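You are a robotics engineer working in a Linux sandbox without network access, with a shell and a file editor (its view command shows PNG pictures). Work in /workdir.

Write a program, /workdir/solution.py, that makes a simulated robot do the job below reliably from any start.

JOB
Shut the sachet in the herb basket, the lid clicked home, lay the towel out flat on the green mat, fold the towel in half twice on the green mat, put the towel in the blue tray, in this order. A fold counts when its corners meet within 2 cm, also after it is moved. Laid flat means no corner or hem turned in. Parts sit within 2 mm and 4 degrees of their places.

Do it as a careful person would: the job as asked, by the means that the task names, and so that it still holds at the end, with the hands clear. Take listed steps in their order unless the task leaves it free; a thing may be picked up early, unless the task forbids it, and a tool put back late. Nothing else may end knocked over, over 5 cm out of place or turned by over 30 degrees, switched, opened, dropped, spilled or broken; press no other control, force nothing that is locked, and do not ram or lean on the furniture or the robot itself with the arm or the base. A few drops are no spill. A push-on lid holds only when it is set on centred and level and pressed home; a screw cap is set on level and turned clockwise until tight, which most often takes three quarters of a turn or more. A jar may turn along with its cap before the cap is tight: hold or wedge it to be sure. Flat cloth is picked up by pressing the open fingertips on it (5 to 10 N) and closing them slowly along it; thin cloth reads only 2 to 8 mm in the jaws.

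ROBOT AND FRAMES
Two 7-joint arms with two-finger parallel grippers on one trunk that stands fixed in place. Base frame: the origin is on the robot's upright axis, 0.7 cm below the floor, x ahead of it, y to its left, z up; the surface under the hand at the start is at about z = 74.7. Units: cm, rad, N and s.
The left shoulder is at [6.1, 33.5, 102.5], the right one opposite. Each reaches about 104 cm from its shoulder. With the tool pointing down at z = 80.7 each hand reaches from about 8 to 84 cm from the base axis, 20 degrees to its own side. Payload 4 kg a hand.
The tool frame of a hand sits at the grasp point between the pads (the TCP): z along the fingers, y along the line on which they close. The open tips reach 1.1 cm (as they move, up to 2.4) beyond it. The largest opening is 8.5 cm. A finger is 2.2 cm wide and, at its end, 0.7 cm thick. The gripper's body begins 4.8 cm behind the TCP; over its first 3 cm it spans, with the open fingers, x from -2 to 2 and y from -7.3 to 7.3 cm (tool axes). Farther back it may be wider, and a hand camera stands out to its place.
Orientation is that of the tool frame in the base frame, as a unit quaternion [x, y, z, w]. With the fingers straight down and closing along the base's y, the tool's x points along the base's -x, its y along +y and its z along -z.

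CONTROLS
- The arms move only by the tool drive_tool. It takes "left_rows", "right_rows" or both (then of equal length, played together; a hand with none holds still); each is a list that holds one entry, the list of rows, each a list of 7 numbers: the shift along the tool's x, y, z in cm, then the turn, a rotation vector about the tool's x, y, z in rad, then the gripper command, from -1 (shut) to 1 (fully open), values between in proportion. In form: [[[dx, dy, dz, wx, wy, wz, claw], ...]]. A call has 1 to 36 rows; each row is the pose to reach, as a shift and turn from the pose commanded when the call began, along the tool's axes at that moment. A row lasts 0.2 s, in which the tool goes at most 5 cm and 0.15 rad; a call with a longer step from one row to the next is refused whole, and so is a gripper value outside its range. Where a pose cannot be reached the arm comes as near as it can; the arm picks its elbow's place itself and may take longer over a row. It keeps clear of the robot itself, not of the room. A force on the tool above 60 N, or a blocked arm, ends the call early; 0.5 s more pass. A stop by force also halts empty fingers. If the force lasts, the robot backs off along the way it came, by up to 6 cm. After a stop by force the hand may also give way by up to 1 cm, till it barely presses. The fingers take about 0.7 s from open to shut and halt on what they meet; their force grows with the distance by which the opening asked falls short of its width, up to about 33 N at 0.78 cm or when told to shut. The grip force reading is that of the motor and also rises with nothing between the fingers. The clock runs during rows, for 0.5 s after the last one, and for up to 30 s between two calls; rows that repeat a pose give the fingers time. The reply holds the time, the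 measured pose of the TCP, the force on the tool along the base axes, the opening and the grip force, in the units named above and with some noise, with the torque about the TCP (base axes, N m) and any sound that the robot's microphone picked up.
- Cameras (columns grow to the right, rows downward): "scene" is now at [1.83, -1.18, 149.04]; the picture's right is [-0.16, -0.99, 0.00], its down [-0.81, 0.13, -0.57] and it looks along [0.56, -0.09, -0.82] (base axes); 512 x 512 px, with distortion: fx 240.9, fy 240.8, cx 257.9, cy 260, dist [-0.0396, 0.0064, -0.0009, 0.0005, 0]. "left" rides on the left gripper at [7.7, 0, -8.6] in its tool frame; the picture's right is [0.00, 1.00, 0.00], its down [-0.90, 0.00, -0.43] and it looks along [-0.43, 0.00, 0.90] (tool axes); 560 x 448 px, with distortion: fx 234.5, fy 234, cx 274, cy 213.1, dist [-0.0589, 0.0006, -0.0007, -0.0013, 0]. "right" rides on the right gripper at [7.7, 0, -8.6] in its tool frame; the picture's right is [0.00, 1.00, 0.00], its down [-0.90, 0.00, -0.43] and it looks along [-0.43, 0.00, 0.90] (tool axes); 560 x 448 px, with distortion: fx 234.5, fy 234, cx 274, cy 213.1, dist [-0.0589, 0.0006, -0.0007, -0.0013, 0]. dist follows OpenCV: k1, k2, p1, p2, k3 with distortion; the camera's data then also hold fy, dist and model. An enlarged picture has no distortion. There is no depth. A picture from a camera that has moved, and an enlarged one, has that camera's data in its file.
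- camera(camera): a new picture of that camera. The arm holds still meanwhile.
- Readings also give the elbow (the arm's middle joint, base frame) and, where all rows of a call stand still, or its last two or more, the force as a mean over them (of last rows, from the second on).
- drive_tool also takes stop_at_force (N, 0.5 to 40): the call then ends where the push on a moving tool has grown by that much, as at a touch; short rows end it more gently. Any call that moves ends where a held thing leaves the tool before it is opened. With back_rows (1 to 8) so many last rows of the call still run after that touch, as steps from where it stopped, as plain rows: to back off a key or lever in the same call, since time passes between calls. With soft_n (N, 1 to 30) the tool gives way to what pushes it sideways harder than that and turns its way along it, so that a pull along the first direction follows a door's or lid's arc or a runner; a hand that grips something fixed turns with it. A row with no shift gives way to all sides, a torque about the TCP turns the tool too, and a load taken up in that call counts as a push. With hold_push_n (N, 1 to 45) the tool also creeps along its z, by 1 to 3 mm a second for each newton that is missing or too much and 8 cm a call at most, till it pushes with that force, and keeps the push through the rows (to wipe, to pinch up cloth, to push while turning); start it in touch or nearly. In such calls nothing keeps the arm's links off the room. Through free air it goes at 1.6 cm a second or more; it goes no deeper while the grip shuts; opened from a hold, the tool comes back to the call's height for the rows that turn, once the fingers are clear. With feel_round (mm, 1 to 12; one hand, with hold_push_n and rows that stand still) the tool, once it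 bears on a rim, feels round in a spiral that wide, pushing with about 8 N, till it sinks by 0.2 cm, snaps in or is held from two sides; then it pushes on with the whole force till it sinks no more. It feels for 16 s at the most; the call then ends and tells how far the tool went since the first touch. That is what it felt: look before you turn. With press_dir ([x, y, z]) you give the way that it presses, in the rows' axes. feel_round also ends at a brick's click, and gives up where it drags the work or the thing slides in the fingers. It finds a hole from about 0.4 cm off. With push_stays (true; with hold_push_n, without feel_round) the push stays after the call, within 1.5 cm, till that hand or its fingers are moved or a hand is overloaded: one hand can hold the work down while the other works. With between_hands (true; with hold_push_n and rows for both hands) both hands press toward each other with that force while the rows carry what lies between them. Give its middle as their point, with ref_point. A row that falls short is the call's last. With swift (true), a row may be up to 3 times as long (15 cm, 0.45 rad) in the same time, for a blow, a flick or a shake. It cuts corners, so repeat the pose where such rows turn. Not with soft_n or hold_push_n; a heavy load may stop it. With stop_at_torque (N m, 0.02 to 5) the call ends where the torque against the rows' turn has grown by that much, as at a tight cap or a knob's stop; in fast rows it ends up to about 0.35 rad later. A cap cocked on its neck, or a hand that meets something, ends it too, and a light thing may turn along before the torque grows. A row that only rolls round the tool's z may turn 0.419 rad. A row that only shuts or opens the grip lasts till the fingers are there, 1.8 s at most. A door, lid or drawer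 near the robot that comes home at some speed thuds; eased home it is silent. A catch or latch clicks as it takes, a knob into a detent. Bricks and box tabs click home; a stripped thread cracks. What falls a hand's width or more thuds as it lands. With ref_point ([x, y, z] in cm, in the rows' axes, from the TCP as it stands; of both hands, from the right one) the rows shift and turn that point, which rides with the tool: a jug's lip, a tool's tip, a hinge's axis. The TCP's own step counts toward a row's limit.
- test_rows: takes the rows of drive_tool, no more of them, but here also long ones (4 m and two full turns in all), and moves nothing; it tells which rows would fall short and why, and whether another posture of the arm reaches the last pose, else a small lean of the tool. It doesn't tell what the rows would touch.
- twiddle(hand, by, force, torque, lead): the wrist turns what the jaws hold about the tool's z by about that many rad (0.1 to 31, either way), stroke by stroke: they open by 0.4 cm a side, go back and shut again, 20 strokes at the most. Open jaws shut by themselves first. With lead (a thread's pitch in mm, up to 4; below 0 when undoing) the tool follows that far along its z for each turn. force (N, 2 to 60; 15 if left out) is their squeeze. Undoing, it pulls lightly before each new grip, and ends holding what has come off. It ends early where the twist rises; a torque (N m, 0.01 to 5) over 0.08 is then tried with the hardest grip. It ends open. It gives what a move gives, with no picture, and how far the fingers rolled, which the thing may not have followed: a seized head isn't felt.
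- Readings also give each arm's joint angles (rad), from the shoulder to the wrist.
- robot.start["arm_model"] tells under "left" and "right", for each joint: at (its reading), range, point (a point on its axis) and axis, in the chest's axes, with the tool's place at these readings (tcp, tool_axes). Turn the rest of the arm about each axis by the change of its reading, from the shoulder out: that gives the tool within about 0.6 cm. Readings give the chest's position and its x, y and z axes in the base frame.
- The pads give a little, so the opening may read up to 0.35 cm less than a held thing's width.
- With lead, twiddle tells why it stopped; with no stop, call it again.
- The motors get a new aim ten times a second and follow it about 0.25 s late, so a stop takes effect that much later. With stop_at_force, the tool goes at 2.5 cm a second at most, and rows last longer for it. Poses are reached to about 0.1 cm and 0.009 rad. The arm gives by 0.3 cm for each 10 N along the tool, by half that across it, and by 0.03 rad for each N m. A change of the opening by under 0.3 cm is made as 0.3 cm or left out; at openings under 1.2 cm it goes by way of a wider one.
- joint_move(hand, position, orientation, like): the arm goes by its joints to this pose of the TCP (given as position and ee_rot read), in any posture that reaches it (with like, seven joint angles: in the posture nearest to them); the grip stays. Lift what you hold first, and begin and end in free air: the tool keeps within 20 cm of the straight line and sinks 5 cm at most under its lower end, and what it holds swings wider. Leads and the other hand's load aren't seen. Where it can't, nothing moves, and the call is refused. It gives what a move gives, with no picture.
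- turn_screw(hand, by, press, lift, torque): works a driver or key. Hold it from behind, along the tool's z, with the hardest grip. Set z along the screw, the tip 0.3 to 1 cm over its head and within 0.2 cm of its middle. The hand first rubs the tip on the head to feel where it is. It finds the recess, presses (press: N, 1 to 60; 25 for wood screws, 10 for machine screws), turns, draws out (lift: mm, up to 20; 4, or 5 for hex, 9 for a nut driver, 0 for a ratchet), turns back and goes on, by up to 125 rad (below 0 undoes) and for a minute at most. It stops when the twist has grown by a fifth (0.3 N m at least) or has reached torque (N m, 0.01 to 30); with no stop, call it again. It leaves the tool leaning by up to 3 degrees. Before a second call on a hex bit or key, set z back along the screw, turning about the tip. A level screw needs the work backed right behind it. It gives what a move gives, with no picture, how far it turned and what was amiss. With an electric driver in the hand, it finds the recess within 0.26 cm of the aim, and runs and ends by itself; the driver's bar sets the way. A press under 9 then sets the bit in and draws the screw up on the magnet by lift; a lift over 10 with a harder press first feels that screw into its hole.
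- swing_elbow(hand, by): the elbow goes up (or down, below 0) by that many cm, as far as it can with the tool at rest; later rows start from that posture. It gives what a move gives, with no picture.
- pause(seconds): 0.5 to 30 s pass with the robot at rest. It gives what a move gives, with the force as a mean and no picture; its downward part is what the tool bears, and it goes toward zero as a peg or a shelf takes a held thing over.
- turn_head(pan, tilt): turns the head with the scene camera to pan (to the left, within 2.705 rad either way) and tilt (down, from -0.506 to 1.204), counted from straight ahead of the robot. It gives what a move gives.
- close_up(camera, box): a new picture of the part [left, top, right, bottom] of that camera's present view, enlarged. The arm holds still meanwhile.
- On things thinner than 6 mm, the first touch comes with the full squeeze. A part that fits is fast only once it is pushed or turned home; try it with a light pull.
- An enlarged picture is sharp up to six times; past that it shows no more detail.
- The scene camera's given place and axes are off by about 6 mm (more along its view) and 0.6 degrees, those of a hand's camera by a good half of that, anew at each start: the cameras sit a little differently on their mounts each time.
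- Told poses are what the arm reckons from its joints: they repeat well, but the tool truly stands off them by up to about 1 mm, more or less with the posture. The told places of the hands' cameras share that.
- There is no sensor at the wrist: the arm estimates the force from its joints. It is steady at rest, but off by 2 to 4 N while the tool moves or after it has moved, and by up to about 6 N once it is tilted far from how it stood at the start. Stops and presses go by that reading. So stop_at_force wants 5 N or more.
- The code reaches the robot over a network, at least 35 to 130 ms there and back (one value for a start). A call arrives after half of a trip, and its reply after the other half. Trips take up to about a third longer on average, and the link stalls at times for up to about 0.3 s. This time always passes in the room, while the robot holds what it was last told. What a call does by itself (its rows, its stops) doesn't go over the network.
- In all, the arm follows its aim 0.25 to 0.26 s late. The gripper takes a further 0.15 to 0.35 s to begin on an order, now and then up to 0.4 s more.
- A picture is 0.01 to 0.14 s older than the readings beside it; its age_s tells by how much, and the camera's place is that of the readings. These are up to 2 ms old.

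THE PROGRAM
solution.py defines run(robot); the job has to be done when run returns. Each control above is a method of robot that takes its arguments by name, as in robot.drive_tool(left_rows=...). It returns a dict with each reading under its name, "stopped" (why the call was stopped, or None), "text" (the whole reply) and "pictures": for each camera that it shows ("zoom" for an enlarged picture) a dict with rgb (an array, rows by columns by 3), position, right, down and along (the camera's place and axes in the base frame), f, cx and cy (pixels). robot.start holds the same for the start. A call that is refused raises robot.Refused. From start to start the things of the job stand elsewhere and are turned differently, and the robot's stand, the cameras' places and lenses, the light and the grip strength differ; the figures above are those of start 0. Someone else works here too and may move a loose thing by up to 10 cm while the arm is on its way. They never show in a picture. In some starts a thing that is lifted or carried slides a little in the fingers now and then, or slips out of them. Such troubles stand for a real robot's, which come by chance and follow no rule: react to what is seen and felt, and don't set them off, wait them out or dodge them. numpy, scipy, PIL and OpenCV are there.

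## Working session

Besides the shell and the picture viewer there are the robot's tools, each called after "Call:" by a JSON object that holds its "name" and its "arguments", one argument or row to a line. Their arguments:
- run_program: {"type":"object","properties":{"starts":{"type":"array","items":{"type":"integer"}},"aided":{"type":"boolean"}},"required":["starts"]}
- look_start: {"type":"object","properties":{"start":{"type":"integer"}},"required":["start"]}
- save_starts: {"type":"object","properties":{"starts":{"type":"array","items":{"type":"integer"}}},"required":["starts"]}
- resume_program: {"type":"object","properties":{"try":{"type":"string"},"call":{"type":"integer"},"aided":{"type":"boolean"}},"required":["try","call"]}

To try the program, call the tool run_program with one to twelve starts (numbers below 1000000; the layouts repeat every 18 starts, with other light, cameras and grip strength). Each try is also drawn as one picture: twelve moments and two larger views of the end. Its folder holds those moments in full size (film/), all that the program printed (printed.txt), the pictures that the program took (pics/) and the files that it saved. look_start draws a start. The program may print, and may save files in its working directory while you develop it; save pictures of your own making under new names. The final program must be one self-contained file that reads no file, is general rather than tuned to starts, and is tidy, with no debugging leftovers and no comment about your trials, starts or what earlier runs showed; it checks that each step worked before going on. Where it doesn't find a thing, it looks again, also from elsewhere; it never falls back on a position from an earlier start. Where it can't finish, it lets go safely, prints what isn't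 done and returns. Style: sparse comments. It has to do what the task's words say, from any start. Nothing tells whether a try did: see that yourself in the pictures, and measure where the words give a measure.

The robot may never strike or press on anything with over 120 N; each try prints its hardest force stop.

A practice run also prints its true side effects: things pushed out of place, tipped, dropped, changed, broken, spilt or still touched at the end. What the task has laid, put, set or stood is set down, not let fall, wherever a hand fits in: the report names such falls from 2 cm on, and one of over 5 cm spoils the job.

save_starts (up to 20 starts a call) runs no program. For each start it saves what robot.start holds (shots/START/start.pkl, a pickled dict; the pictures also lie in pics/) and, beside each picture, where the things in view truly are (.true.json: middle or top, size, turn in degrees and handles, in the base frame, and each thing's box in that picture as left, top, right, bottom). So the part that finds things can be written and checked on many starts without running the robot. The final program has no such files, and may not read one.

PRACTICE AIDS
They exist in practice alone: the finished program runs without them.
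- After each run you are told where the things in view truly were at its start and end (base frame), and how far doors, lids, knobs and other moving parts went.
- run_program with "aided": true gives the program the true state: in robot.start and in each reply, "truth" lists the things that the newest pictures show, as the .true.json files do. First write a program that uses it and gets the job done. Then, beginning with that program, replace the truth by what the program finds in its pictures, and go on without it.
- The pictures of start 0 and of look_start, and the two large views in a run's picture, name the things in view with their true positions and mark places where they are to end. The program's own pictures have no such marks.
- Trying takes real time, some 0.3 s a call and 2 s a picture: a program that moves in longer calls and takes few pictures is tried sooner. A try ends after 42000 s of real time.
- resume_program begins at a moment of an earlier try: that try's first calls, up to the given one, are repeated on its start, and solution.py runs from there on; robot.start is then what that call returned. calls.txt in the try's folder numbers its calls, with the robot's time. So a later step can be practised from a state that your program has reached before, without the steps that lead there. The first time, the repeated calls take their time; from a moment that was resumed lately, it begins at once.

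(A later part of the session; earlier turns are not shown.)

View /workdir/pics/m.png

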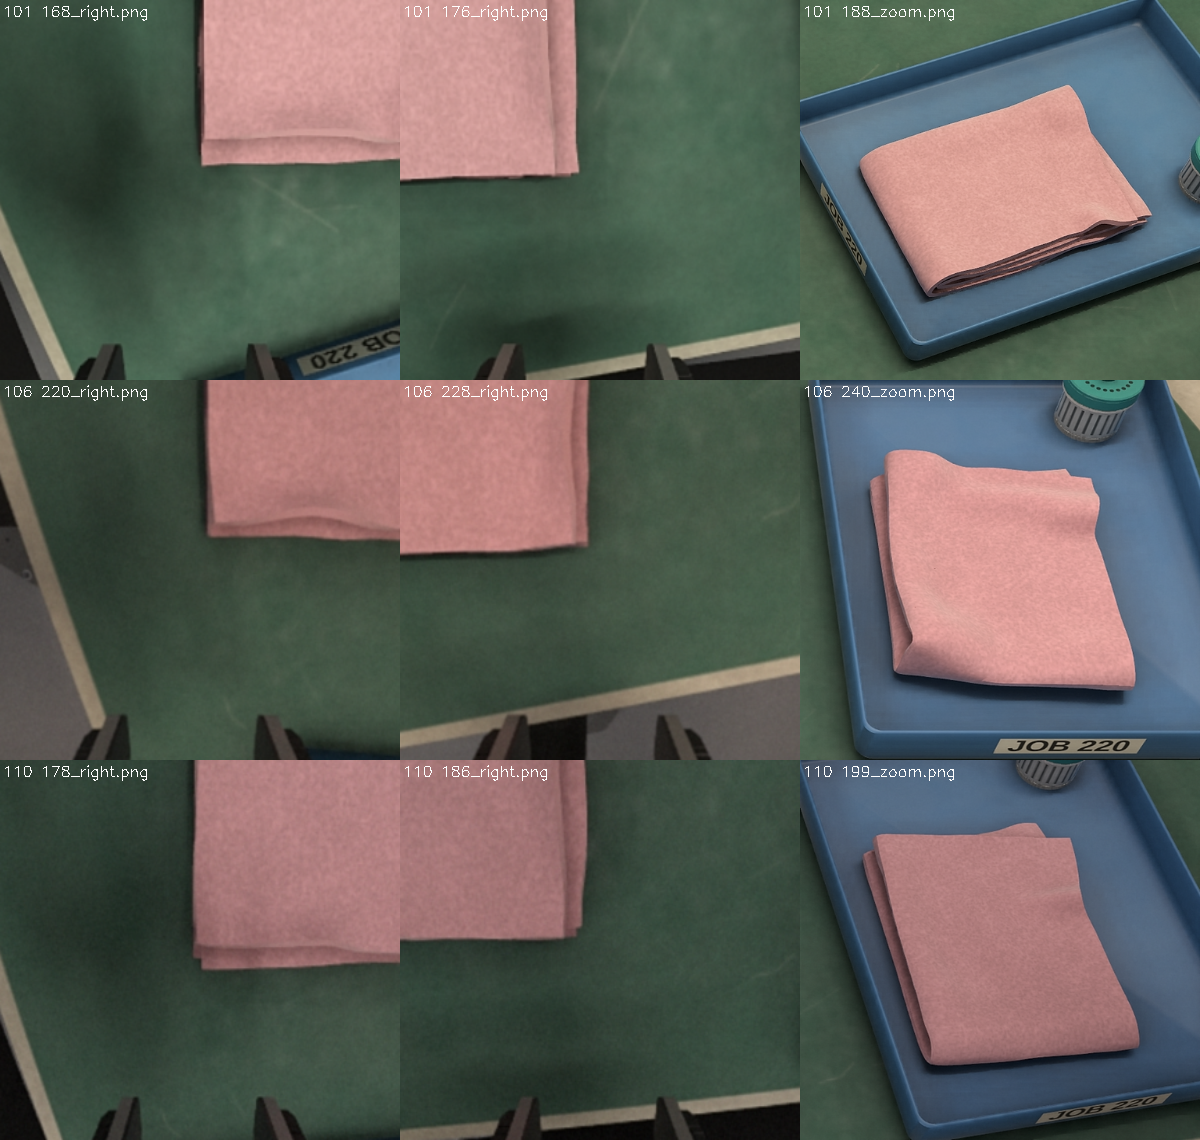

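```bash
cd /workdir && ls && wc -l src/*.py && cat src/p4_towel.py
```

```text
dev
pics
runs
shots
solution.py
src
start0
  282 src/p1_core.py
  225 src/p2_vision.py
  246 src/p3_basket.py
  428 src/p4_towel.py
   14 src/p5_main.py
 1195 total


Grip = collections.namedtuple("Grip", "corner edge yaw inset layers")


class TowelWork:
    """Spreads the towel, folds it twice and lays it in the tray."""

    SIZE = np.array([39.7, 29.6])
    HALF, QUARTER = np.array([40.3, 15.6]), np.array([21.3, 16.2])
    LAYER = 0.45
    BITES = {1: (3.0, 0.45), 2: (4.2, 0.8), 4: (6.6, 1.45)}  # by layers: how far in and how high a finger pins them

    def __init__(self, bench):
        self.bench = bench
        self.site, self.out = self.choose_site()
        self.along = left_of(self.out)
        self.tried = []
        self.moves = []
        self.drift = np.zeros(2)
        self.rounds = iter(range(70))

    def choose_site(self):
        """Middle and outward axis of a place for the flat towel: on the mat, off the tray, within reach."""
        mat, tray = self.bench.mat, self.bench.tray_outline()

        def merit(x, y, turn):
            middle = np.array([x, y])
            far_left, near_left, near_right, far_right = box = rectangle(middle, towards(turn), self.SIZE[::-1])
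            room = min(*(min(depth_in(mat, p), -depth_in(tray, p) - 2) for p in box),
                       *(-depth_in(box, p) - 2 for p in tray))
            wrists = {"left": (far_left + [5, 0], near_left, near_right + [5, -10]), "right": (far_right, middle)}
            spans = np.array([norm(p - shoulder(hand)[:2]) for hand in SIDE for p in wrists[hand]])
            margins = np.r_[(room - 3.5) / 1.5, (71 - spans) / 1.5, (spans - 30) / 3]
            return -np.exp(-margins).sum() - turn ** 2

        x, y, turn = max(itertools.product(range(42, 66), range(-10, 40, 2), np.arange(-0.4, 0.41, 0.1)),
                         key=lambda option: merit(*option))
        return np.array([x, y], float), towards(turn)

    def spot(self, out, along, height):
        return at(self.site - self.drift + self.out * out + self.along * along, self.bench.z + height)

    def survey(self, height=LAYER):
        bench = self.bench
        bench.park()
        z = bench.z + height
        for view in bench.scene_views(self.site):
            outline = find_towel(view, z, bench.mat)
            if outline is not None:
                around = [at(p + 5 * d, z) for p in outline[::10] for d in COMPASS[::12]]
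                outline = find_towel(bench.zoom("scene", view, around), z, bench.mat)
            if outline is not None:
                return outline
        raise Trouble("the towel isn't to be seen")

    def corner_near(self, hand, grip):
        """The grip's corner as the hand's camera sees it."""
        view, z, place = self.bench.look(hand), self.bench.z + self.LAYER, grip.corner.place
        outline = find_towel(view, z, self.bench.mat)
        fingers = view.project(self.bench.tips(hand))[1]
        corners = [] if outline is None else [
            c for c in corners_of(outline) if norm(c.place - place) < 6 and 12 < view.project(at(c.place, z))[1] < fingers - 22]
        if not corners:
            raise Trouble("the towel isn't where it was")
        corner = min(corners, key=lambda c: c.flaw + norm(c.place - place) / 2)
        return corner if grip.layers == 1 else outermost(outline, corner, grip.edge)

    def pin_of(self, grip):
        """Where the inner finger pins the cloth, and the way in from the edge."""
        inward = way_in(grip.corner, grip.edge)
        inset = max(grip.inset, 2.4 / np.tan(np.clip(grip.corner.angle, 0.7, 1.5)))
        return grip.corner.place + inset * grip.edge + self.BITES[grip.layers][0] * inward, inward

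    def sweep(self, hand, grip):
        """Poses in which one fingertip rests on the cloth while the other sweeps its edge in along the ground."""
        (pin, inward), (depth, height) = self.pin_of(grip), self.BITES[grip.layers]
        pin = at(pin, self.bench.ground(pin) + height)
        sideways = least_lean(hand, [pin, pin + UP * 6], grip.yaw, inward * 0.2, level=True) - inward * 0.2
        poses = []
        for opening in np.arange(depth + 1.2, height + 0.75, -0.4):
            lean = sideways + inward * np.arcsin(height / (opening + 0.7))
            q = tips_at(pin + UP * 1.1 * np.sin(norm(sideways)), grip.yaw, lean, opening)
            closing = tool_axes(q)[:, 1]
            poses.append(moved(q, -closing * np.copysign(opening / 2, closing[:2] @ inward)))
        return poses

    def best_grip(self, hand, corner, edge, turn, inset):
        """The grip at a corner that leaves room for a later turn, and its ease."""
        def room(grip):
            poses = self.sweep(hand, grip)
            after = 2.2 - abs(grip.yaw + turn - heading(outward(hand, self.spot(0, 18 * SIDE[hand], 0))))
            reach = min(ease(hand, moved(poses[0], UP * 4)), ease(hand, poses[-1]), 0.55 - norm(poses[0][4:6]))
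            before = 2.25 - abs(grip.yaw - heading(outward(hand, corner.place)))
            return min(reach, before, after, 0.05) - 0.01 * (towards(grip.yaw) @ edge)

        grip = max((Grip(corner, edge, heading(edge) + k * PI, inset, 1) for k in (-1, 0, 1)), key=room)
        return grip, room(grip)

    def inspect(self, grips):
        """The grips with their corners as seen from straight above."""
        for _ in range(3):
            ways = {}
            for hand, (corner, _, yaw, *_) in grips.items():
                q = reaching(hand, at(corner.place - 6 * towards(yaw), self.bench.z + 9), yaw, opening=5)
                ways[hand] = [over_view(q, corner.place)]
            self.bench.move(ways)
            seen = {hand: grip._replace(corner=self.corner_near(hand, grip)) for hand, grip in grips.items()}
            if all(norm(seen[hand].corner.place - grips[hand].corner.place) < 2.5 for hand in grips):
                return seen
            grips = seen
        raise Trouble("the towel's corner isn't clear")

    def take(self, grips):
        bench = self.bench
        sweeps = {hand: self.sweep(hand, grip) for hand, grip in grips.items()}
        bench.move({hand: [moved(poses[0], UP * h) for h in (6, 2.5)] for hand, poses in sweeps.items()})
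        for hand, poses in sweeps.items():
            bench.go(hand, moved(poses[0], -UP * 0.4), step=0.4, stop_at_force=6)
            level = bench.position(hand)[2] - poses[0][2] - 0.1
            sweeps[hand] = [moved(q, UP * level) for q in poses]
        bench.drive(sweeps)
        bench.grip(0, *grips)
        self.check_hold(grips)

    def check_hold(self, grips):
        if any(self.bench.opening(hand) < 0.18 * grip.layers for hand, grip in grips.items()):
            raise Trouble("the towel isn't in the fingers")

    def carry(self, grips, ways, turn=0.0, lean=(0, 0)):
        self.bench.move({hand: [reaching(hand, p, grips[hand].yaw + turn, lean) for p in way]
                         for hand, way in ways.items()}, step=3)
        self.check_hold(grips)

    def release(self, hands, away):
        bench = self.bench
        bench.grip(5, *hands)
        poses = {hand: bench.pose(hand) for hand in hands}
        bench.move({hand: [reaching(hand, bench.tips(hand) + at(away, 2.5), q[3], q[4:6], 5)]
                    for hand, q in poses.items()}, step=1.5)

    def staleness(self, corner):
        return 1.5 * sum(norm(corner.place - place) < 3 for place in self.tried)

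    def free_corners(self, outline):
        """The corners that can be pinched without catching the tray's wall."""
        return [c for c in corners_of(outline) if depth_in(self.bench.tray_outline(2), c.place) < 0
                and depth_in(self.bench.tray_outline(3), c.place + 3 * c.inward) < 0]

    def fetch(self, outline):
        """Pinches the towel well away from its edges, the tray's wall and the basket, and brings it to the site."""
        bench = self.bench
        places = ((a + b) / 2 for a, b in itertools.combinations(outline[::15], 2))
        place = max(places, key=lambda p: min(depth_in(outline, p), abs(depth_in(bench.tray_outline(), p)) - 3,
                                              norm(p - bench.basket[:2]) - 8))
        hand = min(SIDE, key=lambda hand: norm(place - shoulder(hand)[:2]))
        yaw = heading(outward(hand, place))
        lean = least_lean(hand, [at(place, bench.z + h) for h in (0, 14)], yaw)
        bench.go(hand, *(tips_at(at(place, bench.z + h), yaw, lean, 6) for h in (14, 6)))
        bench.go(hand, tips_at(at(place, bench.z), yaw, lean, 6), step=0.4, stop_at_force=7)
        bench.drive({hand: [tips_at(bench.tips(hand), yaw, lean, opening) for opening in np.arange(5.6, 1.3, -0.4)]})
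        bench.grip(0, hand)
        grips = {hand: Grip(None, None, yaw, 0, 1)}
        self.moves, self.tried = [], []
        self.carry(grips, {hand: [at(place, bench.z + h) for h in (20, 40)]})
        self.carry(grips, {hand: [self.spot(0, -12, 40), self.spot(0, 4, 3)]})
        self.release(grips, self.along * 2)

    def drag_out(self, outline):
        """Hangs the towel from one corner and draws it out over the mat, which leaves another corner at its tail."""
        middle = outline.mean(axis=0)
        drawn = {("drag",): self.along, ("drag", "diagonal"): self.out}.get(tuple(self.moves))
        options = []
        for corner, hand in itertools.product(self.free_corners(outline), SIDE):
            offset = middle - corner.place
            prominence = min(norm(offset), 15) if drawn is None else offset @ drawn
            cost = corner.flaw - prominence / 8 + self.staleness(corner) + 2 * (hand == "right")
            turns = wrap(heading(-self.along) - heading(corner.inward)) + 2 * PI * np.arange(-1, 2)
            for edge, turn in itertools.product(edges_of(corner), turns):
                grip, room = self.best_grip(hand, corner, edge, turn, 1.9)
                options.append((cost + abs(turn) / 20 - 20 * min(room, 0) - room, hand, grip, turn))
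        _, hand, grip, turn = min(options, key=lambda option: option[0])
        self.tried.append(grip.corner.place)
        grips = self.inspect({hand: grip})
        self.take(grips)
        self.moves = []
        self.carry(grips, {hand: [at((grip.corner.place + middle) / 2, self.bench.z + 25)]})
        first, last = (-19, min(28, 15 + depth_in(self.bench.mat, self.spot(3, 20, 0)))) if hand == "left" else (-12, 6)
        way = [self.spot(9 - 8 * u, first + (last - first) * u, h) for u, h in ((0, 51), (0.2, 43), (0.55, 22), (1, 1.2))]
        for part in (way[:1], way[1:]):
            self.carry(grips, {hand: part}, turn)
        self.release(grips, self.along * 2)
        self.moves, self.tried = ["drag"], []

    def pairs(self, outline):
        """Pairs of corners that span a long edge or a diagonal, with their cost."""
        corners = [c for c in self.free_corners(outline) if c.angle < 2.2 and c.flaw < 2.5]
        edge_tries = 5 if area(outline) > 0.75 * self.SIZE.prod() else 2
        for a, b in itertools.permutations(corners, 2):
            gap, way = norm(b.place - a.place), unit(b.place - a.place)
            across = (outline - a.place) @ left_of(way)
            if across.max() < -across.min():
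                continue
            cost = a.flaw + b.flaw + self.staleness(a) + self.staleness(b)
            askew = np.arccos(np.clip([edges_of(a)[0] @ way, -edges_of(b)[1] @ way], -1, 1))
            if (-5.5 < gap - self.SIZE[0] < 2 and across.max() > 20
                    and min(4 * askew + [a.flaw, b.flaw]) < 1.8 and askew.max() < 0.85):
                if self.moves.count("edge") < edge_tries:
                    yield cost - across.min() / 8 + abs(gap - self.SIZE[0]) / 3, a, b, "edge"
            elif -7.5 < gap - norm(self.SIZE) < 4 and self.moves == ["drag"]:
                yield cost + 4 + abs(gap - norm(self.SIZE)) / 8, a, b, "diagonal"

    def pair_grips(self, left, right, span):
        """Both hands' grips and the turn that brings them side by side; None if out of reach."""
        line = unit(left.place - right.place)
        turn = wrap(heading(self.along) - heading(line))
        grips = {}
        for hand, corner in (("left", left), ("right", right)):
            # A diagonal is held beside its corners, so that they stay clear of the crease.
            offset = -1.9 * SIDE[hand] * line if span == "edge" else corner.flanks[int(hand == "left")]
            grips[hand], room = self.best_grip(hand, corner, unit(offset), turn, norm(offset))
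            if room < -0.04 or line[1] < -0.1:
                return None
        return grips, turn

    def lay_out(self, grips, turn, span, middle):
        """Hangs the towel between both hands and draws it out over the site."""
        self.tried += [grip.corner.place for grip in grips.values()]
        grips = self.inspect(grips)
        self.take(grips)
        self.moves.append(span)
        left, right = (grip.corner.place for grip in grips.values())
        held = {hand: self.bench.tips(hand) for hand in SIDE}
        slack = (self.SIZE[0] if span == "edge" else norm(self.SIZE)) - norm(left - right)
        half = (norm(held["left"] - held["right"]) + np.clip(slack, -1, 3)) / 2
        self.carry(grips, {hand: [p + UP * 22] for hand, p in held.items()})
        side = np.copysign(1, (middle - left) @ left_of(right - left)) if span == "edge" else -1
        profile = {"edge": ((20, 31), (13, 24), (-2, 10), (-12, 0.9)),
                   "diagonal": ((19, 37), (19, 31), (6, 25), (-6, 10), (-16, 0.9))}[span]
        self.carry(grips, {hand: [self.spot(side * out, half * SIDE[hand], h) for out, h in profile] for hand in SIDE}, turn)
        self.release(grips, -side * self.out)
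        self.tried = [self.spot(-side * 14.5, (half + 2) * SIDE[hand], 0)[:2] for hand in SIDE] if span == "edge" else []

    def spread(self, outline):
        if not self.free_corners(outline):
            return self.fetch(outline)
        for cost, a, b, span in sorted(self.pairs(outline), key=lambda pair: pair[0]):
            plan = self.pair_grips(a, b, span) or self.pair_grips(b, a, span)
            if cost < 8 and plan:
                return self.lay_out(*plan, span, outline.mean(axis=0))
        return self.drag_out(outline)

    def flat_edges(self, outline):
        """Grips at the near and the far edge if the towel lies flat on the mat within reach, else None."""
        quad = quadrilateral(outline, self.SIZE)
        if quad is None or any(c.flaw > 1.3 for c in quad):
            return None
        plans = [self.pair_grips(*pair, "edge") for pair in (quad[:2], quad[:1:-1])]
        if not all(plans) or abs(plans[0][1]) > 0.35 or any(depth_in(self.bench.mat, c.place) < 1 for c in quad):
            if "edge" in self.moves:
                self.drift = np.clip(self.drift + 0.7 * (outline.mean(axis=0) - self.site), -3, 3)
            return None
        near, far = (self.inspect(grips) for grips, _ in plans)
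        corners = [grip.corner for grip in (near["left"], near["right"], far["right"], far["left"])]
        lengths = [norm(a.place - b.place) for a, b in zip(corners, corners[1:] + corners[:1])]
        return (near, far) if abs(lengths - np.tile(self.SIZE, 2)).max() < 1.3 else None

    def lay_flat(self):
        for _ in self.rounds:
            try:
                outline = self.survey()
                edges = self.flat_edges(outline)
                if edges:
                    self.moves, self.tried = [], []
                    return edges
                self.spread(outline)
            except Trouble as trouble:
                print(f"{trouble}; trying again")
                self.recover()
        raise Trouble("the towel won't lie flat")

    def fold(self, grips, targets, way, top, height, tilt):
        """Carries the held corners over in an arc and lays them on the targets."""
        bench = self.bench
        ways = {hand: [] for hand in grips}
        for (hand, grip), k in itertools.product(grips.items(), range(1, 9)):
            start, held = bench.pose(hand), bench.tips(hand)[:2]
            offset = held - grip.corner.place
            end = targets[hand] + offset - 2 * (offset @ way) * way
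            u = (1 - np.cos(PI * k / 8)) / 4 + k / 16
            rise = 0.5 + (height - 0.5) * u + top * abs(np.sin(PI * k / 8)) ** 0.8
            lean = start[4:6] * max(0, 1 - k / 4) - way * tilt * max(0, k - 2) / 6
            ways[hand].append(reaching(hand, at(held + (end - held) * u, bench.z + rise), start[3], lean))
        bench.move(ways, step=3)
        self.check_hold(grips)

    def fold_lengthwise(self, near, far):
        along = unit(sum(SIDE[hand] * grip.corner.place for grips in (near, far) for hand, grip in grips.items()))
        way = left_of(along)
        skew = np.mean([far[hand].corner.place - near[hand].corner.place for hand in SIDE], axis=0) @ along
        self.take(far)
        # The upper layer gains length on the inside of the next fold, so it starts a little back.
        targets = {hand: near[hand].corner.place + (skew / 2 - back) * along - short * way
                   for hand, back, short in (("left", 1.2, 0.5), ("right", 0.35, 0.25))}
        self.fold(far, targets, way, 9, 1.8, 0.35)
        self.release(far, way)

    def folded_corners(self, size, height, spare_width):
        outline = self.survey(height)
        quad = quadrilateral(outline, size)
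        if quad is None or bounding_box(outline)[2][1] > size[1] + spare_width:
            raise Trouble("the towel isn't folded evenly")
        return quad

    def short_ends(self):
        near_left, near_right, _, _ = self.folded_corners(self.HALF, 0.8, 0.65)
        out = left_of(unit(near_right.place - near_left.place))
        return self.inspect({hand: Grip(corner, out, heading(out), 5.5, 2)
                             for hand, corner in zip(SIDE, (near_left, near_right))}).values()

    def fold_across(self, grip, target):
        way = unit(target.corner.place - grip.corner.place)
        self.bench.park("right")
        self.take({"left": grip})
        # The upper layers creep forward when the stack is pinched, so they land a little short.
        self.fold({"left": grip}, {"left": target.corner.place - 0.7 * way}, way, 13, 2.8, 0.5)
        self.release(["left"], 6 * way)

    def square_up(self, hand, corner, edge):
        """Taps the layers that stand out at the open end back into line with the others."""
        bench, way = self.bench, -left_of(edge)
        ahead = heading(outward(hand, corner.place))
        yaw = ahead + wrap(heading(way) - ahead, PI)
        corner = self.inspect({hand: Grip(corner, edge, yaw, 0, 4)})[hand].corner
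        above, ready, beside, home = (
            reaching(hand, at(corner.place + 1.1 * edge + s * way, bench.ground(corner.place) + h), yaw)
            for s, h in ((2.3, 9), (2.3, 4.5), (2.3, 0.6), (-0.5, 0.6)))
        bench.grip(0, hand)
        bench.go(hand, above, ready)
        bench.go(hand, beside, step=0.5, stop_at_force=8)
        if bench.position(hand)[2] < beside[2] + 0.3:
            bench.go(hand, home, beside, step=0.5, stop_at_force=10)
        bench.go(hand, above)
        return corner

    def tray_plans(self, grip):
        """For each way along the tray that the towel can be drawn out: its merit, the turn and where the fingers end."""
        bench = self.bench
        inward = self.pin_of(grip)[1]

        def room(middle, way):
            track = rectangle(middle - 1.2 * way, way, self.QUARTER + [5.6, 0])
            walls = min(depth_in(bench.tray_outline(-0.5), p) for p in track)
            return min(walls, -depth_in(track, bench.basket) - 2.8, 2.5) - norm(middle - bench.tray) / 8

        spots = [bench.tray + a * bench.tray_axis + b * left_of(bench.tray_axis)
                 for a in np.arange(-7, 7.1, 0.25) for b in range(-3, 4)]
        for way in (bench.tray_axis, -bench.tray_axis):
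            middle = max(spots, key=lambda p: room(p, way))
            turn = wrap(heading(-way) - heading(inward))
            end = (middle + (self.QUARTER[0] / 2 - self.BITES[4][0]) * way
                   + (grip.inset - self.QUARTER[1] / 2) * towards(heading(grip.edge) + turn))
            reach = min(ease("right", reaching("right", at(end - 18 * way, bench.z + 25), grip.yaw + turn)),
                        ease("right", tips_at(at(end + 3 * way, bench.z + 4), grip.yaw + turn)))
            yield room(middle, way) + 5 * min(reach, 0.08) - abs(turn) / 2, turn, end, way

    def open_end(self):
        near_left, corner, _, _ = self.folded_corners(self.QUARTER, 1.5, 1.8)
        self.bench.inspect_tray("right")
        out = left_of(unit(corner.place - near_left.place))
        corner = self.square_up("right", corner, out)
        return self.inspect({"right": Grip(corner, out, heading(out), 5.5, 4)})

    def put_away(self, grips):
        bench, hand = self.bench, "right"
        _, turn, end, way = max(self.tray_plans(grips[hand]), key=lambda plan: plan[0])
        pin, inward = self.pin_of(grips[hand])
        self.take(grips)
        thickness = bench.opening(hand)
        if thickness < 1.6 - 0.012 * bench.state[hand + "_gripper_force"]:
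            raise Trouble("the fingers missed a layer of the towel")
        self.carry(grips, {hand: [at(pin + s * inward, bench.z + h) for s, h in ((2, 9), (8, 17), (8, 25))]},
                   lean=0.4 * inward)
        profile = ((18, 25), (18, 17), (13, 13), (6, 7.5), (0, 3.2), (-0.7, 2.0))
        self.carry(grips, {hand: [at(end - s * way, bench.z + h) for s, h in profile]}, turn)
        if bench.opening(hand) < thickness - 0.45:
            raise Trouble("a layer of the towel slipped out")
        # One finger stays on the towel while the other lets its end spread out, then slides it clear of the wall.
        q = bench.pose(hand)
        wide = self.BITES[4][0] + 1
        steps = [(min(opening, wide), 0) for opening in range(2, 11)] + [(wide, back) for back in (0.8, 1.6, 2.4)]
        bench.drive({hand: [tips_at(at(end + way * (opening / 2 - back), bench.z + 2.0), q[3], q[4:6], opening)
                            for opening, back in steps]})
        with contextlib.suppress(Trouble):
            bench.go(hand, moved(bench.pose(hand), UP * 7))

    def check_tray(self):
        outline = self.survey(2.0)
        if min(depth_in(self.bench.tray_outline(), p) for p in outline) < -2:
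            raise Trouble("the towel isn't in the tray")
        size = bounding_box(outline)[2]
        if abs(size - self.QUARTER).max() > 2.5 or area(outline) < 0.87 * size.prod():
            raise Trouble("the towel didn't stay folded")

    def recover(self):
        """Lowers a held towel onto the mat, lets go and brings the arms back to their usual posture."""
        bench = self.bench
        ways = {}
        for hand in SIDE:
            tips, yaw = bench.tips(hand), bench.pose(hand)[3]
            over_tray = depth_in(bench.tray_outline(3), tips) > 0
            place, top = (self.spot(0, -8, 0), max(tips[2], bench.z + 25)) if over_tray else (tips, tips[2])
            if bench.asked[hand] == 0 and bench.opening(hand) > 0.15 and top > bench.z + 6:
                ways[hand] = [reaching(hand, p, yaw) for p in (at(tips, top), at(place, top), at(place, bench.z + 5))]
        if ways:
            with contextlib.suppress(Trouble):
                bench.move(ways, step=3)
        bench.grip(5, *SIDE)
        bench.park()

    def attempt(self):
        self.fold_lengthwise(*self.lay_flat())
        self.fold_across(*persist(self.short_ends, self.recover, 3))
        self.put_away(persist(self.open_end, self.recover, 3))
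        self.check_tray()

    def run(self):
        persist(self.attempt, self.recover, 5)
```

```bash
cd /workdir && cat src/p1_core.py src/p5_main.py
```

```text
"""Shuts the sachet in the herb basket, spreads the towel, folds it twice and lays it in the tray.

Lengths are in cm, angles in rad. A tool pose is the vector [x, y, z, yaw, lean x, lean y, opening]:
yaw is the heading of the camera's side, lean the way the fingers point, as an angle from straight down.
"""
import collections
import contextlib
import itertools

import cv2
import numpy as np
from scipy import ndimage
from scipy.optimize import least_squares
from scipy.spatial.transform import Rotation

PI = np.pi
UP = np.array([0.0, 0.0, 1.0])
SIDE = {"left": 1, "right": -1}
OTHER = {"left": "right", "right": "left"}
UPPER_ARM, FOREARM, HAND = 42.08, 31.43, 30.95
WIDE = 8.5


class Trouble(Exception):
    """A step went wrong and may be tried again."""


def persist(step, recover, times):
    for left in range(times - 1, -1, -1):
        try:
            return step()
        except Trouble as trouble:
            with contextlib.suppress(Trouble):
                recover()
            if not left:
                raise
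            print(f"{trouble}; trying again")


def norm(v):
    return float(np.linalg.norm(v))


def unit(v):
    return np.asarray(v, float) / max(norm(v), 1e-9)


def heading(v):
    return float(np.arctan2(v[1], v[0]))


def towards(angle):
    return np.array([np.cos(angle), np.sin(angle)])


def left_of(v):
    return np.array([-v[1], v[0]])


def wrap(angle, period=2 * PI):
    return (angle + period / 2) % period - period / 2


def at(xy, z):
    return np.array([xy[0], xy[1], z], float)


def pose(p, yaw, lean=(0, 0), opening=WIDE):
    return np.array([*p, yaw, *lean, opening], float)


def moved(q, shift=(0, 0, 0), opening=None):
    return np.array([*(q[:3] + shift), *q[3:6], q[6] if opening is None else opening])


def lean_matrix(lean):
    return Rotation.from_rotvec([lean[1], -lean[0], 0]).as_matrix()


def tool_axes(q):
    c, s = towards(q[3])
    return lean_matrix(q[4:6]) @ np.array([[c, s, 0], [s, -c, 0], [0, 0, -1]])


def tip_length(opening):
    """How far the fingertips reach beyond the TCP."""
    return 1.1 + 0.935 * (np.sqrt(5.715 ** 2 - (opening / 2 - 0.49) ** 2) - 4.3)


def tips_at(p, yaw, lean=(0, 0), opening=0.0):
    """The pose that has the point between the fingertips at p."""
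    q = pose(p, yaw, lean, opening)
    return moved(q, -tool_axes(q)[:, 2] * tip_length(opening))


def shoulder(hand):
    return np.array([6.1, 33.5 * SIDE[hand], 102.5])


def outward(hand, p):
    return unit(p[:2] - shoulder(hand)[:2])


def ease(hand, q):
    """Room left to the arm's nearest limit, roughly in rad; below 0 the pose is out of reach."""
    z = tool_axes(q)[:, 2]
    wrist = q[:3] - HAND * z - shoulder(hand)
    d = norm(wrist)
    if not 24.5 < d < 73:
        return min(d - 24.5, 73 - d) / 10
    bend = np.arccos((d * d + FOREARM ** 2 - UPPER_ARM ** 2) / (2 * d * FOREARM))
    slope = np.arcsin(wrist[2] / d) - bend
    forearm = at(unit(wrist[:2]) * np.cos(slope), np.sin(slope))
    return min(1.65 - np.arccos(np.clip(forearm @ z, -1, 1)), (d - 24.5) / 10, (73 - d) / 10,
               1.25 + SIDE[hand] * heading(wrist), 2.5 - abs(q[3] - heading(wrist)))


def least_lean(hand, points, yaw, lean=(0, 0), level=False):
    """The lean nearest the given one with which the fingertips reach all the points; level keeps both tips level."""
    out = outward(hand, np.mean(points, axis=0))
    if level:
        out = towards(yaw) * np.copysign(1, out @ towards(yaw))
    options = [lean + out * a for a in sorted(np.arange(-0.4, 1.1, 0.04), key=abs)]
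    rooms = []
    for option in options:
        rooms.append(min(ease(hand, tips_at(p, yaw, option)) for p in points))
        if rooms[-1] >= 0.08:
            return option
    return options[int(np.argmax(rooms))]


def reaching(hand, p, yaw, lean=(0, 0), opening=0.0):
    return tips_at(p, yaw, least_lean(hand, [p], yaw, lean), opening)


def over_view(q, place):
    """The pose shifted so that the hand's camera looks down on the place as steeply as its view allows."""
    camera, side = q[:3] + tool_axes(q) @ [7.7, 0, -8.6], towards(q[3])
    return moved(q, at(place[:2] + (1.5 + 20 * max(0, -q[4:6] @ side)) * side - camera[:2], 0))


class View:
    """A picture with its camera."""

    def __init__(self, picture, shift=0.0):
        self.rgb = np.asarray(picture["rgb"], np.uint8)
        self.origin = np.asarray(picture["position"], float) + shift
        self.axes = np.array([picture["right"], picture["down"], picture["along"]], float)
        self.focal = np.array([picture["f"], picture.get("fy") or picture["f"]])
        self.centre = np.array([picture["cx"], picture["cy"]])
        self.dist = np.zeros(5) if picture.get("dist") is None else np.asarray(picture["dist"], float)

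    def distort(self, xy):
        k1, k2, p1, p2, k3 = self.dist
        x, y = xy[..., 0], xy[..., 1]
        r2 = np.minimum(x * x + y * y, 4.0)
        g = 1 + r2 * (k1 + r2 * (k2 + r2 * k3))
        return np.stack([x * g + 2 * p1 * x * y + p2 * (r2 + 2 * x * x),
                         y * g + p1 * (r2 + 2 * y * y) + 2 * p2 * x * y], -1)

    def project(self, points):
        c = (np.asarray(points, float) - self.origin) @ self.axes.T
        return self.distort(c[..., :2] / np.maximum(c[..., 2:], 0.1)) * self.focal + self.centre

    def rays(self, pixels):
        seen = (np.asarray(pixels, float) - self.centre) / self.focal
        xy = seen
        for _ in range(8):
            xy = xy + seen - self.distort(xy)
        return xy @ self.axes[:2] + self.axes[2]

    def on_plane(self, pixels, z):
        rays = self.rays(pixels)
        return self.origin[:2] + rays[..., :2] * (z - self.origin[2]) / np.minimum(rays[..., 2:], -0.02)

    def sample(self, points):
        """Colours at a grid of points; black outside the picture."""
        return cv2.remap(self.rgb, self.project(points).astype(np.float32), None, cv2.INTER_LINEAR)


class Body:
    """The robot's arms and cameras."""

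    def __init__(self, robot):
        self.robot = robot
        self.state = robot.start
        self.asked = {hand: WIDE for hand in SIDE}
        self.mount_error = {camera: np.zeros(3) for camera in ("left", "right", "scene")}

    def call(self, control, **arguments):
        try:
            reply = getattr(self.robot, control)(**arguments)
        except self.robot.Refused as refusal:
            raise Trouble(f"{control} was refused: {refusal}")
        if "left_position" in reply:
            self.state = reply
        return reply

    def position(self, hand):
        return np.array(self.state[hand + "_position"], float)

    def axes(self, hand):
        return Rotation.from_quat(self.state[hand + "_ee_rot"]).as_matrix()

    def opening(self, hand):
        return self.state[hand + "_opening"]

    def joints(self, hand):
        return np.array(self.state[hand + "_joint angles"], float)

    def heard(self, *sounds):
        return any(line.startswith("heard") and sound in line
                   for line in self.state["text"].splitlines() for sound in sounds)

    def tips(self, hand):
        return self.position(hand) + self.axes(hand)[:, 2] * tip_length(self.opening(hand))

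    def pose(self, hand):
        p, axes = self.position(hand), self.axes(hand)
        lean = unit(axes[:2, 2]) * np.arccos(np.clip(-axes[2, 2], -1, 1))
        ahead = heading(outward(hand, p - HAND * axes[:, 2]))
        yaw = ahead + wrap(heading(lean_matrix(lean).T @ axes[:, 0]) - ahead)
        return pose(p, yaw, lean, self.asked[hand])

    def drive(self, paths, **options):
        """Plays one pose a row for each hand; tells whether the robot stopped early."""
        for first in range(0, len(next(iter(paths.values()))), 36):
            rows = {}
            for hand, path in paths.items():
                p, back = self.position(hand), self.axes(hand).T
                part = path[first:first + 36]
                rows[hand + "_rows"] = [[
                    np.r_[back @ (q[:3] - p), Rotation.from_matrix(back @ tool_axes(q)).as_rotvec(),
                          np.clip(2 * q[6] / WIDE - 1, -1, 1)].tolist() for q in part]]
                self.asked[hand] = part[-1][6]
            if self.call("drive_tool", **rows, **options)["stopped"]:
                return True
            for hand, path in paths.items():
                if not options and norm(self.position(hand) - path[first:first + 36][-1][:3]) > 1.5:
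                    return True
        return False

    def move(self, ways, step=4.5, **options):
        """Takes the hands through their waypoints together, at most step cm a row."""
        now = {hand: self.pose(hand) for hand in ways}
        paths = {hand: [] for hand in ways}
        for aims in zip(*ways.values()):
            gaps = {hand: aim - now[hand] for hand, aim in zip(ways, aims)}
            n = 1 + int(max(max(norm(g[:3]) / step, (abs(g[3]) + norm(g[4:6])) / 0.14) for g in gaps.values()))
            for hand, gap in gaps.items():
                paths[hand] += [now[hand] + gap * (k + 1) / n for k in range(n)]
                now[hand] = now[hand] + gap
        stopped = self.drive(paths, **options)
        if options:
            return stopped
        if not self.state["stopped"] and 0.7 < max(norm(self.position(hand) - now[hand][:3]) for hand in now) < 4:
            stopped = self.drive({hand: [(self.pose(hand) + q) / 2, q] for hand, q in now.items()})
        if stopped:
            raise Trouble(f"a move ended early: {self.state['stopped'] or 'out of reach'}")
        return False

    def go(self, hand, *way, **options):
        return self.move({hand: way}, **options)

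    def grip(self, opening, *hands):
        self.drive({hand: [moved(self.pose(hand), opening=opening)] for hand in hands})

    def look(self, camera):
        picture = self.call("camera", camera=camera)["pictures"][camera]
        return self.view(camera, picture)

    def view(self, camera, picture):
        error = self.mount_error[camera]
        return View(picture, error if camera == "scene" else self.axes(camera) @ error)

    def zoom(self, camera, view, points):
        """A close-up of the part of the view that holds the points."""
        pixels, size = view.project(points), np.array(view.rgb.shape[1::-1])
        half = size / 2 * min(1.0, np.max(np.ptp(pixels, axis=0) / size))
        middle = np.clip((pixels.min(axis=0) + pixels.max(axis=0)) / 2, half, size - half)
        box = [int(v) for v in (*(middle - half), *(middle + half))]
        return self.view(camera, self.call("close_up", camera=camera, box=box)["pictures"]["zoom"])


def run(robot):
    bench = Bench(robot)
    to_do = {"shut the sachet in the basket": BasketWork, "fold the towel and put it in the tray": TowelWork}
    try:
        bench.get_ready()
        for task, work in list(to_do.items()):
            work(bench).run()
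            del to_do[task]
    except Trouble as trouble:
        print(f"Not done ({trouble}): " + "; ".join(to_do))
    with contextlib.suppress(Trouble):
        bench.park()
```

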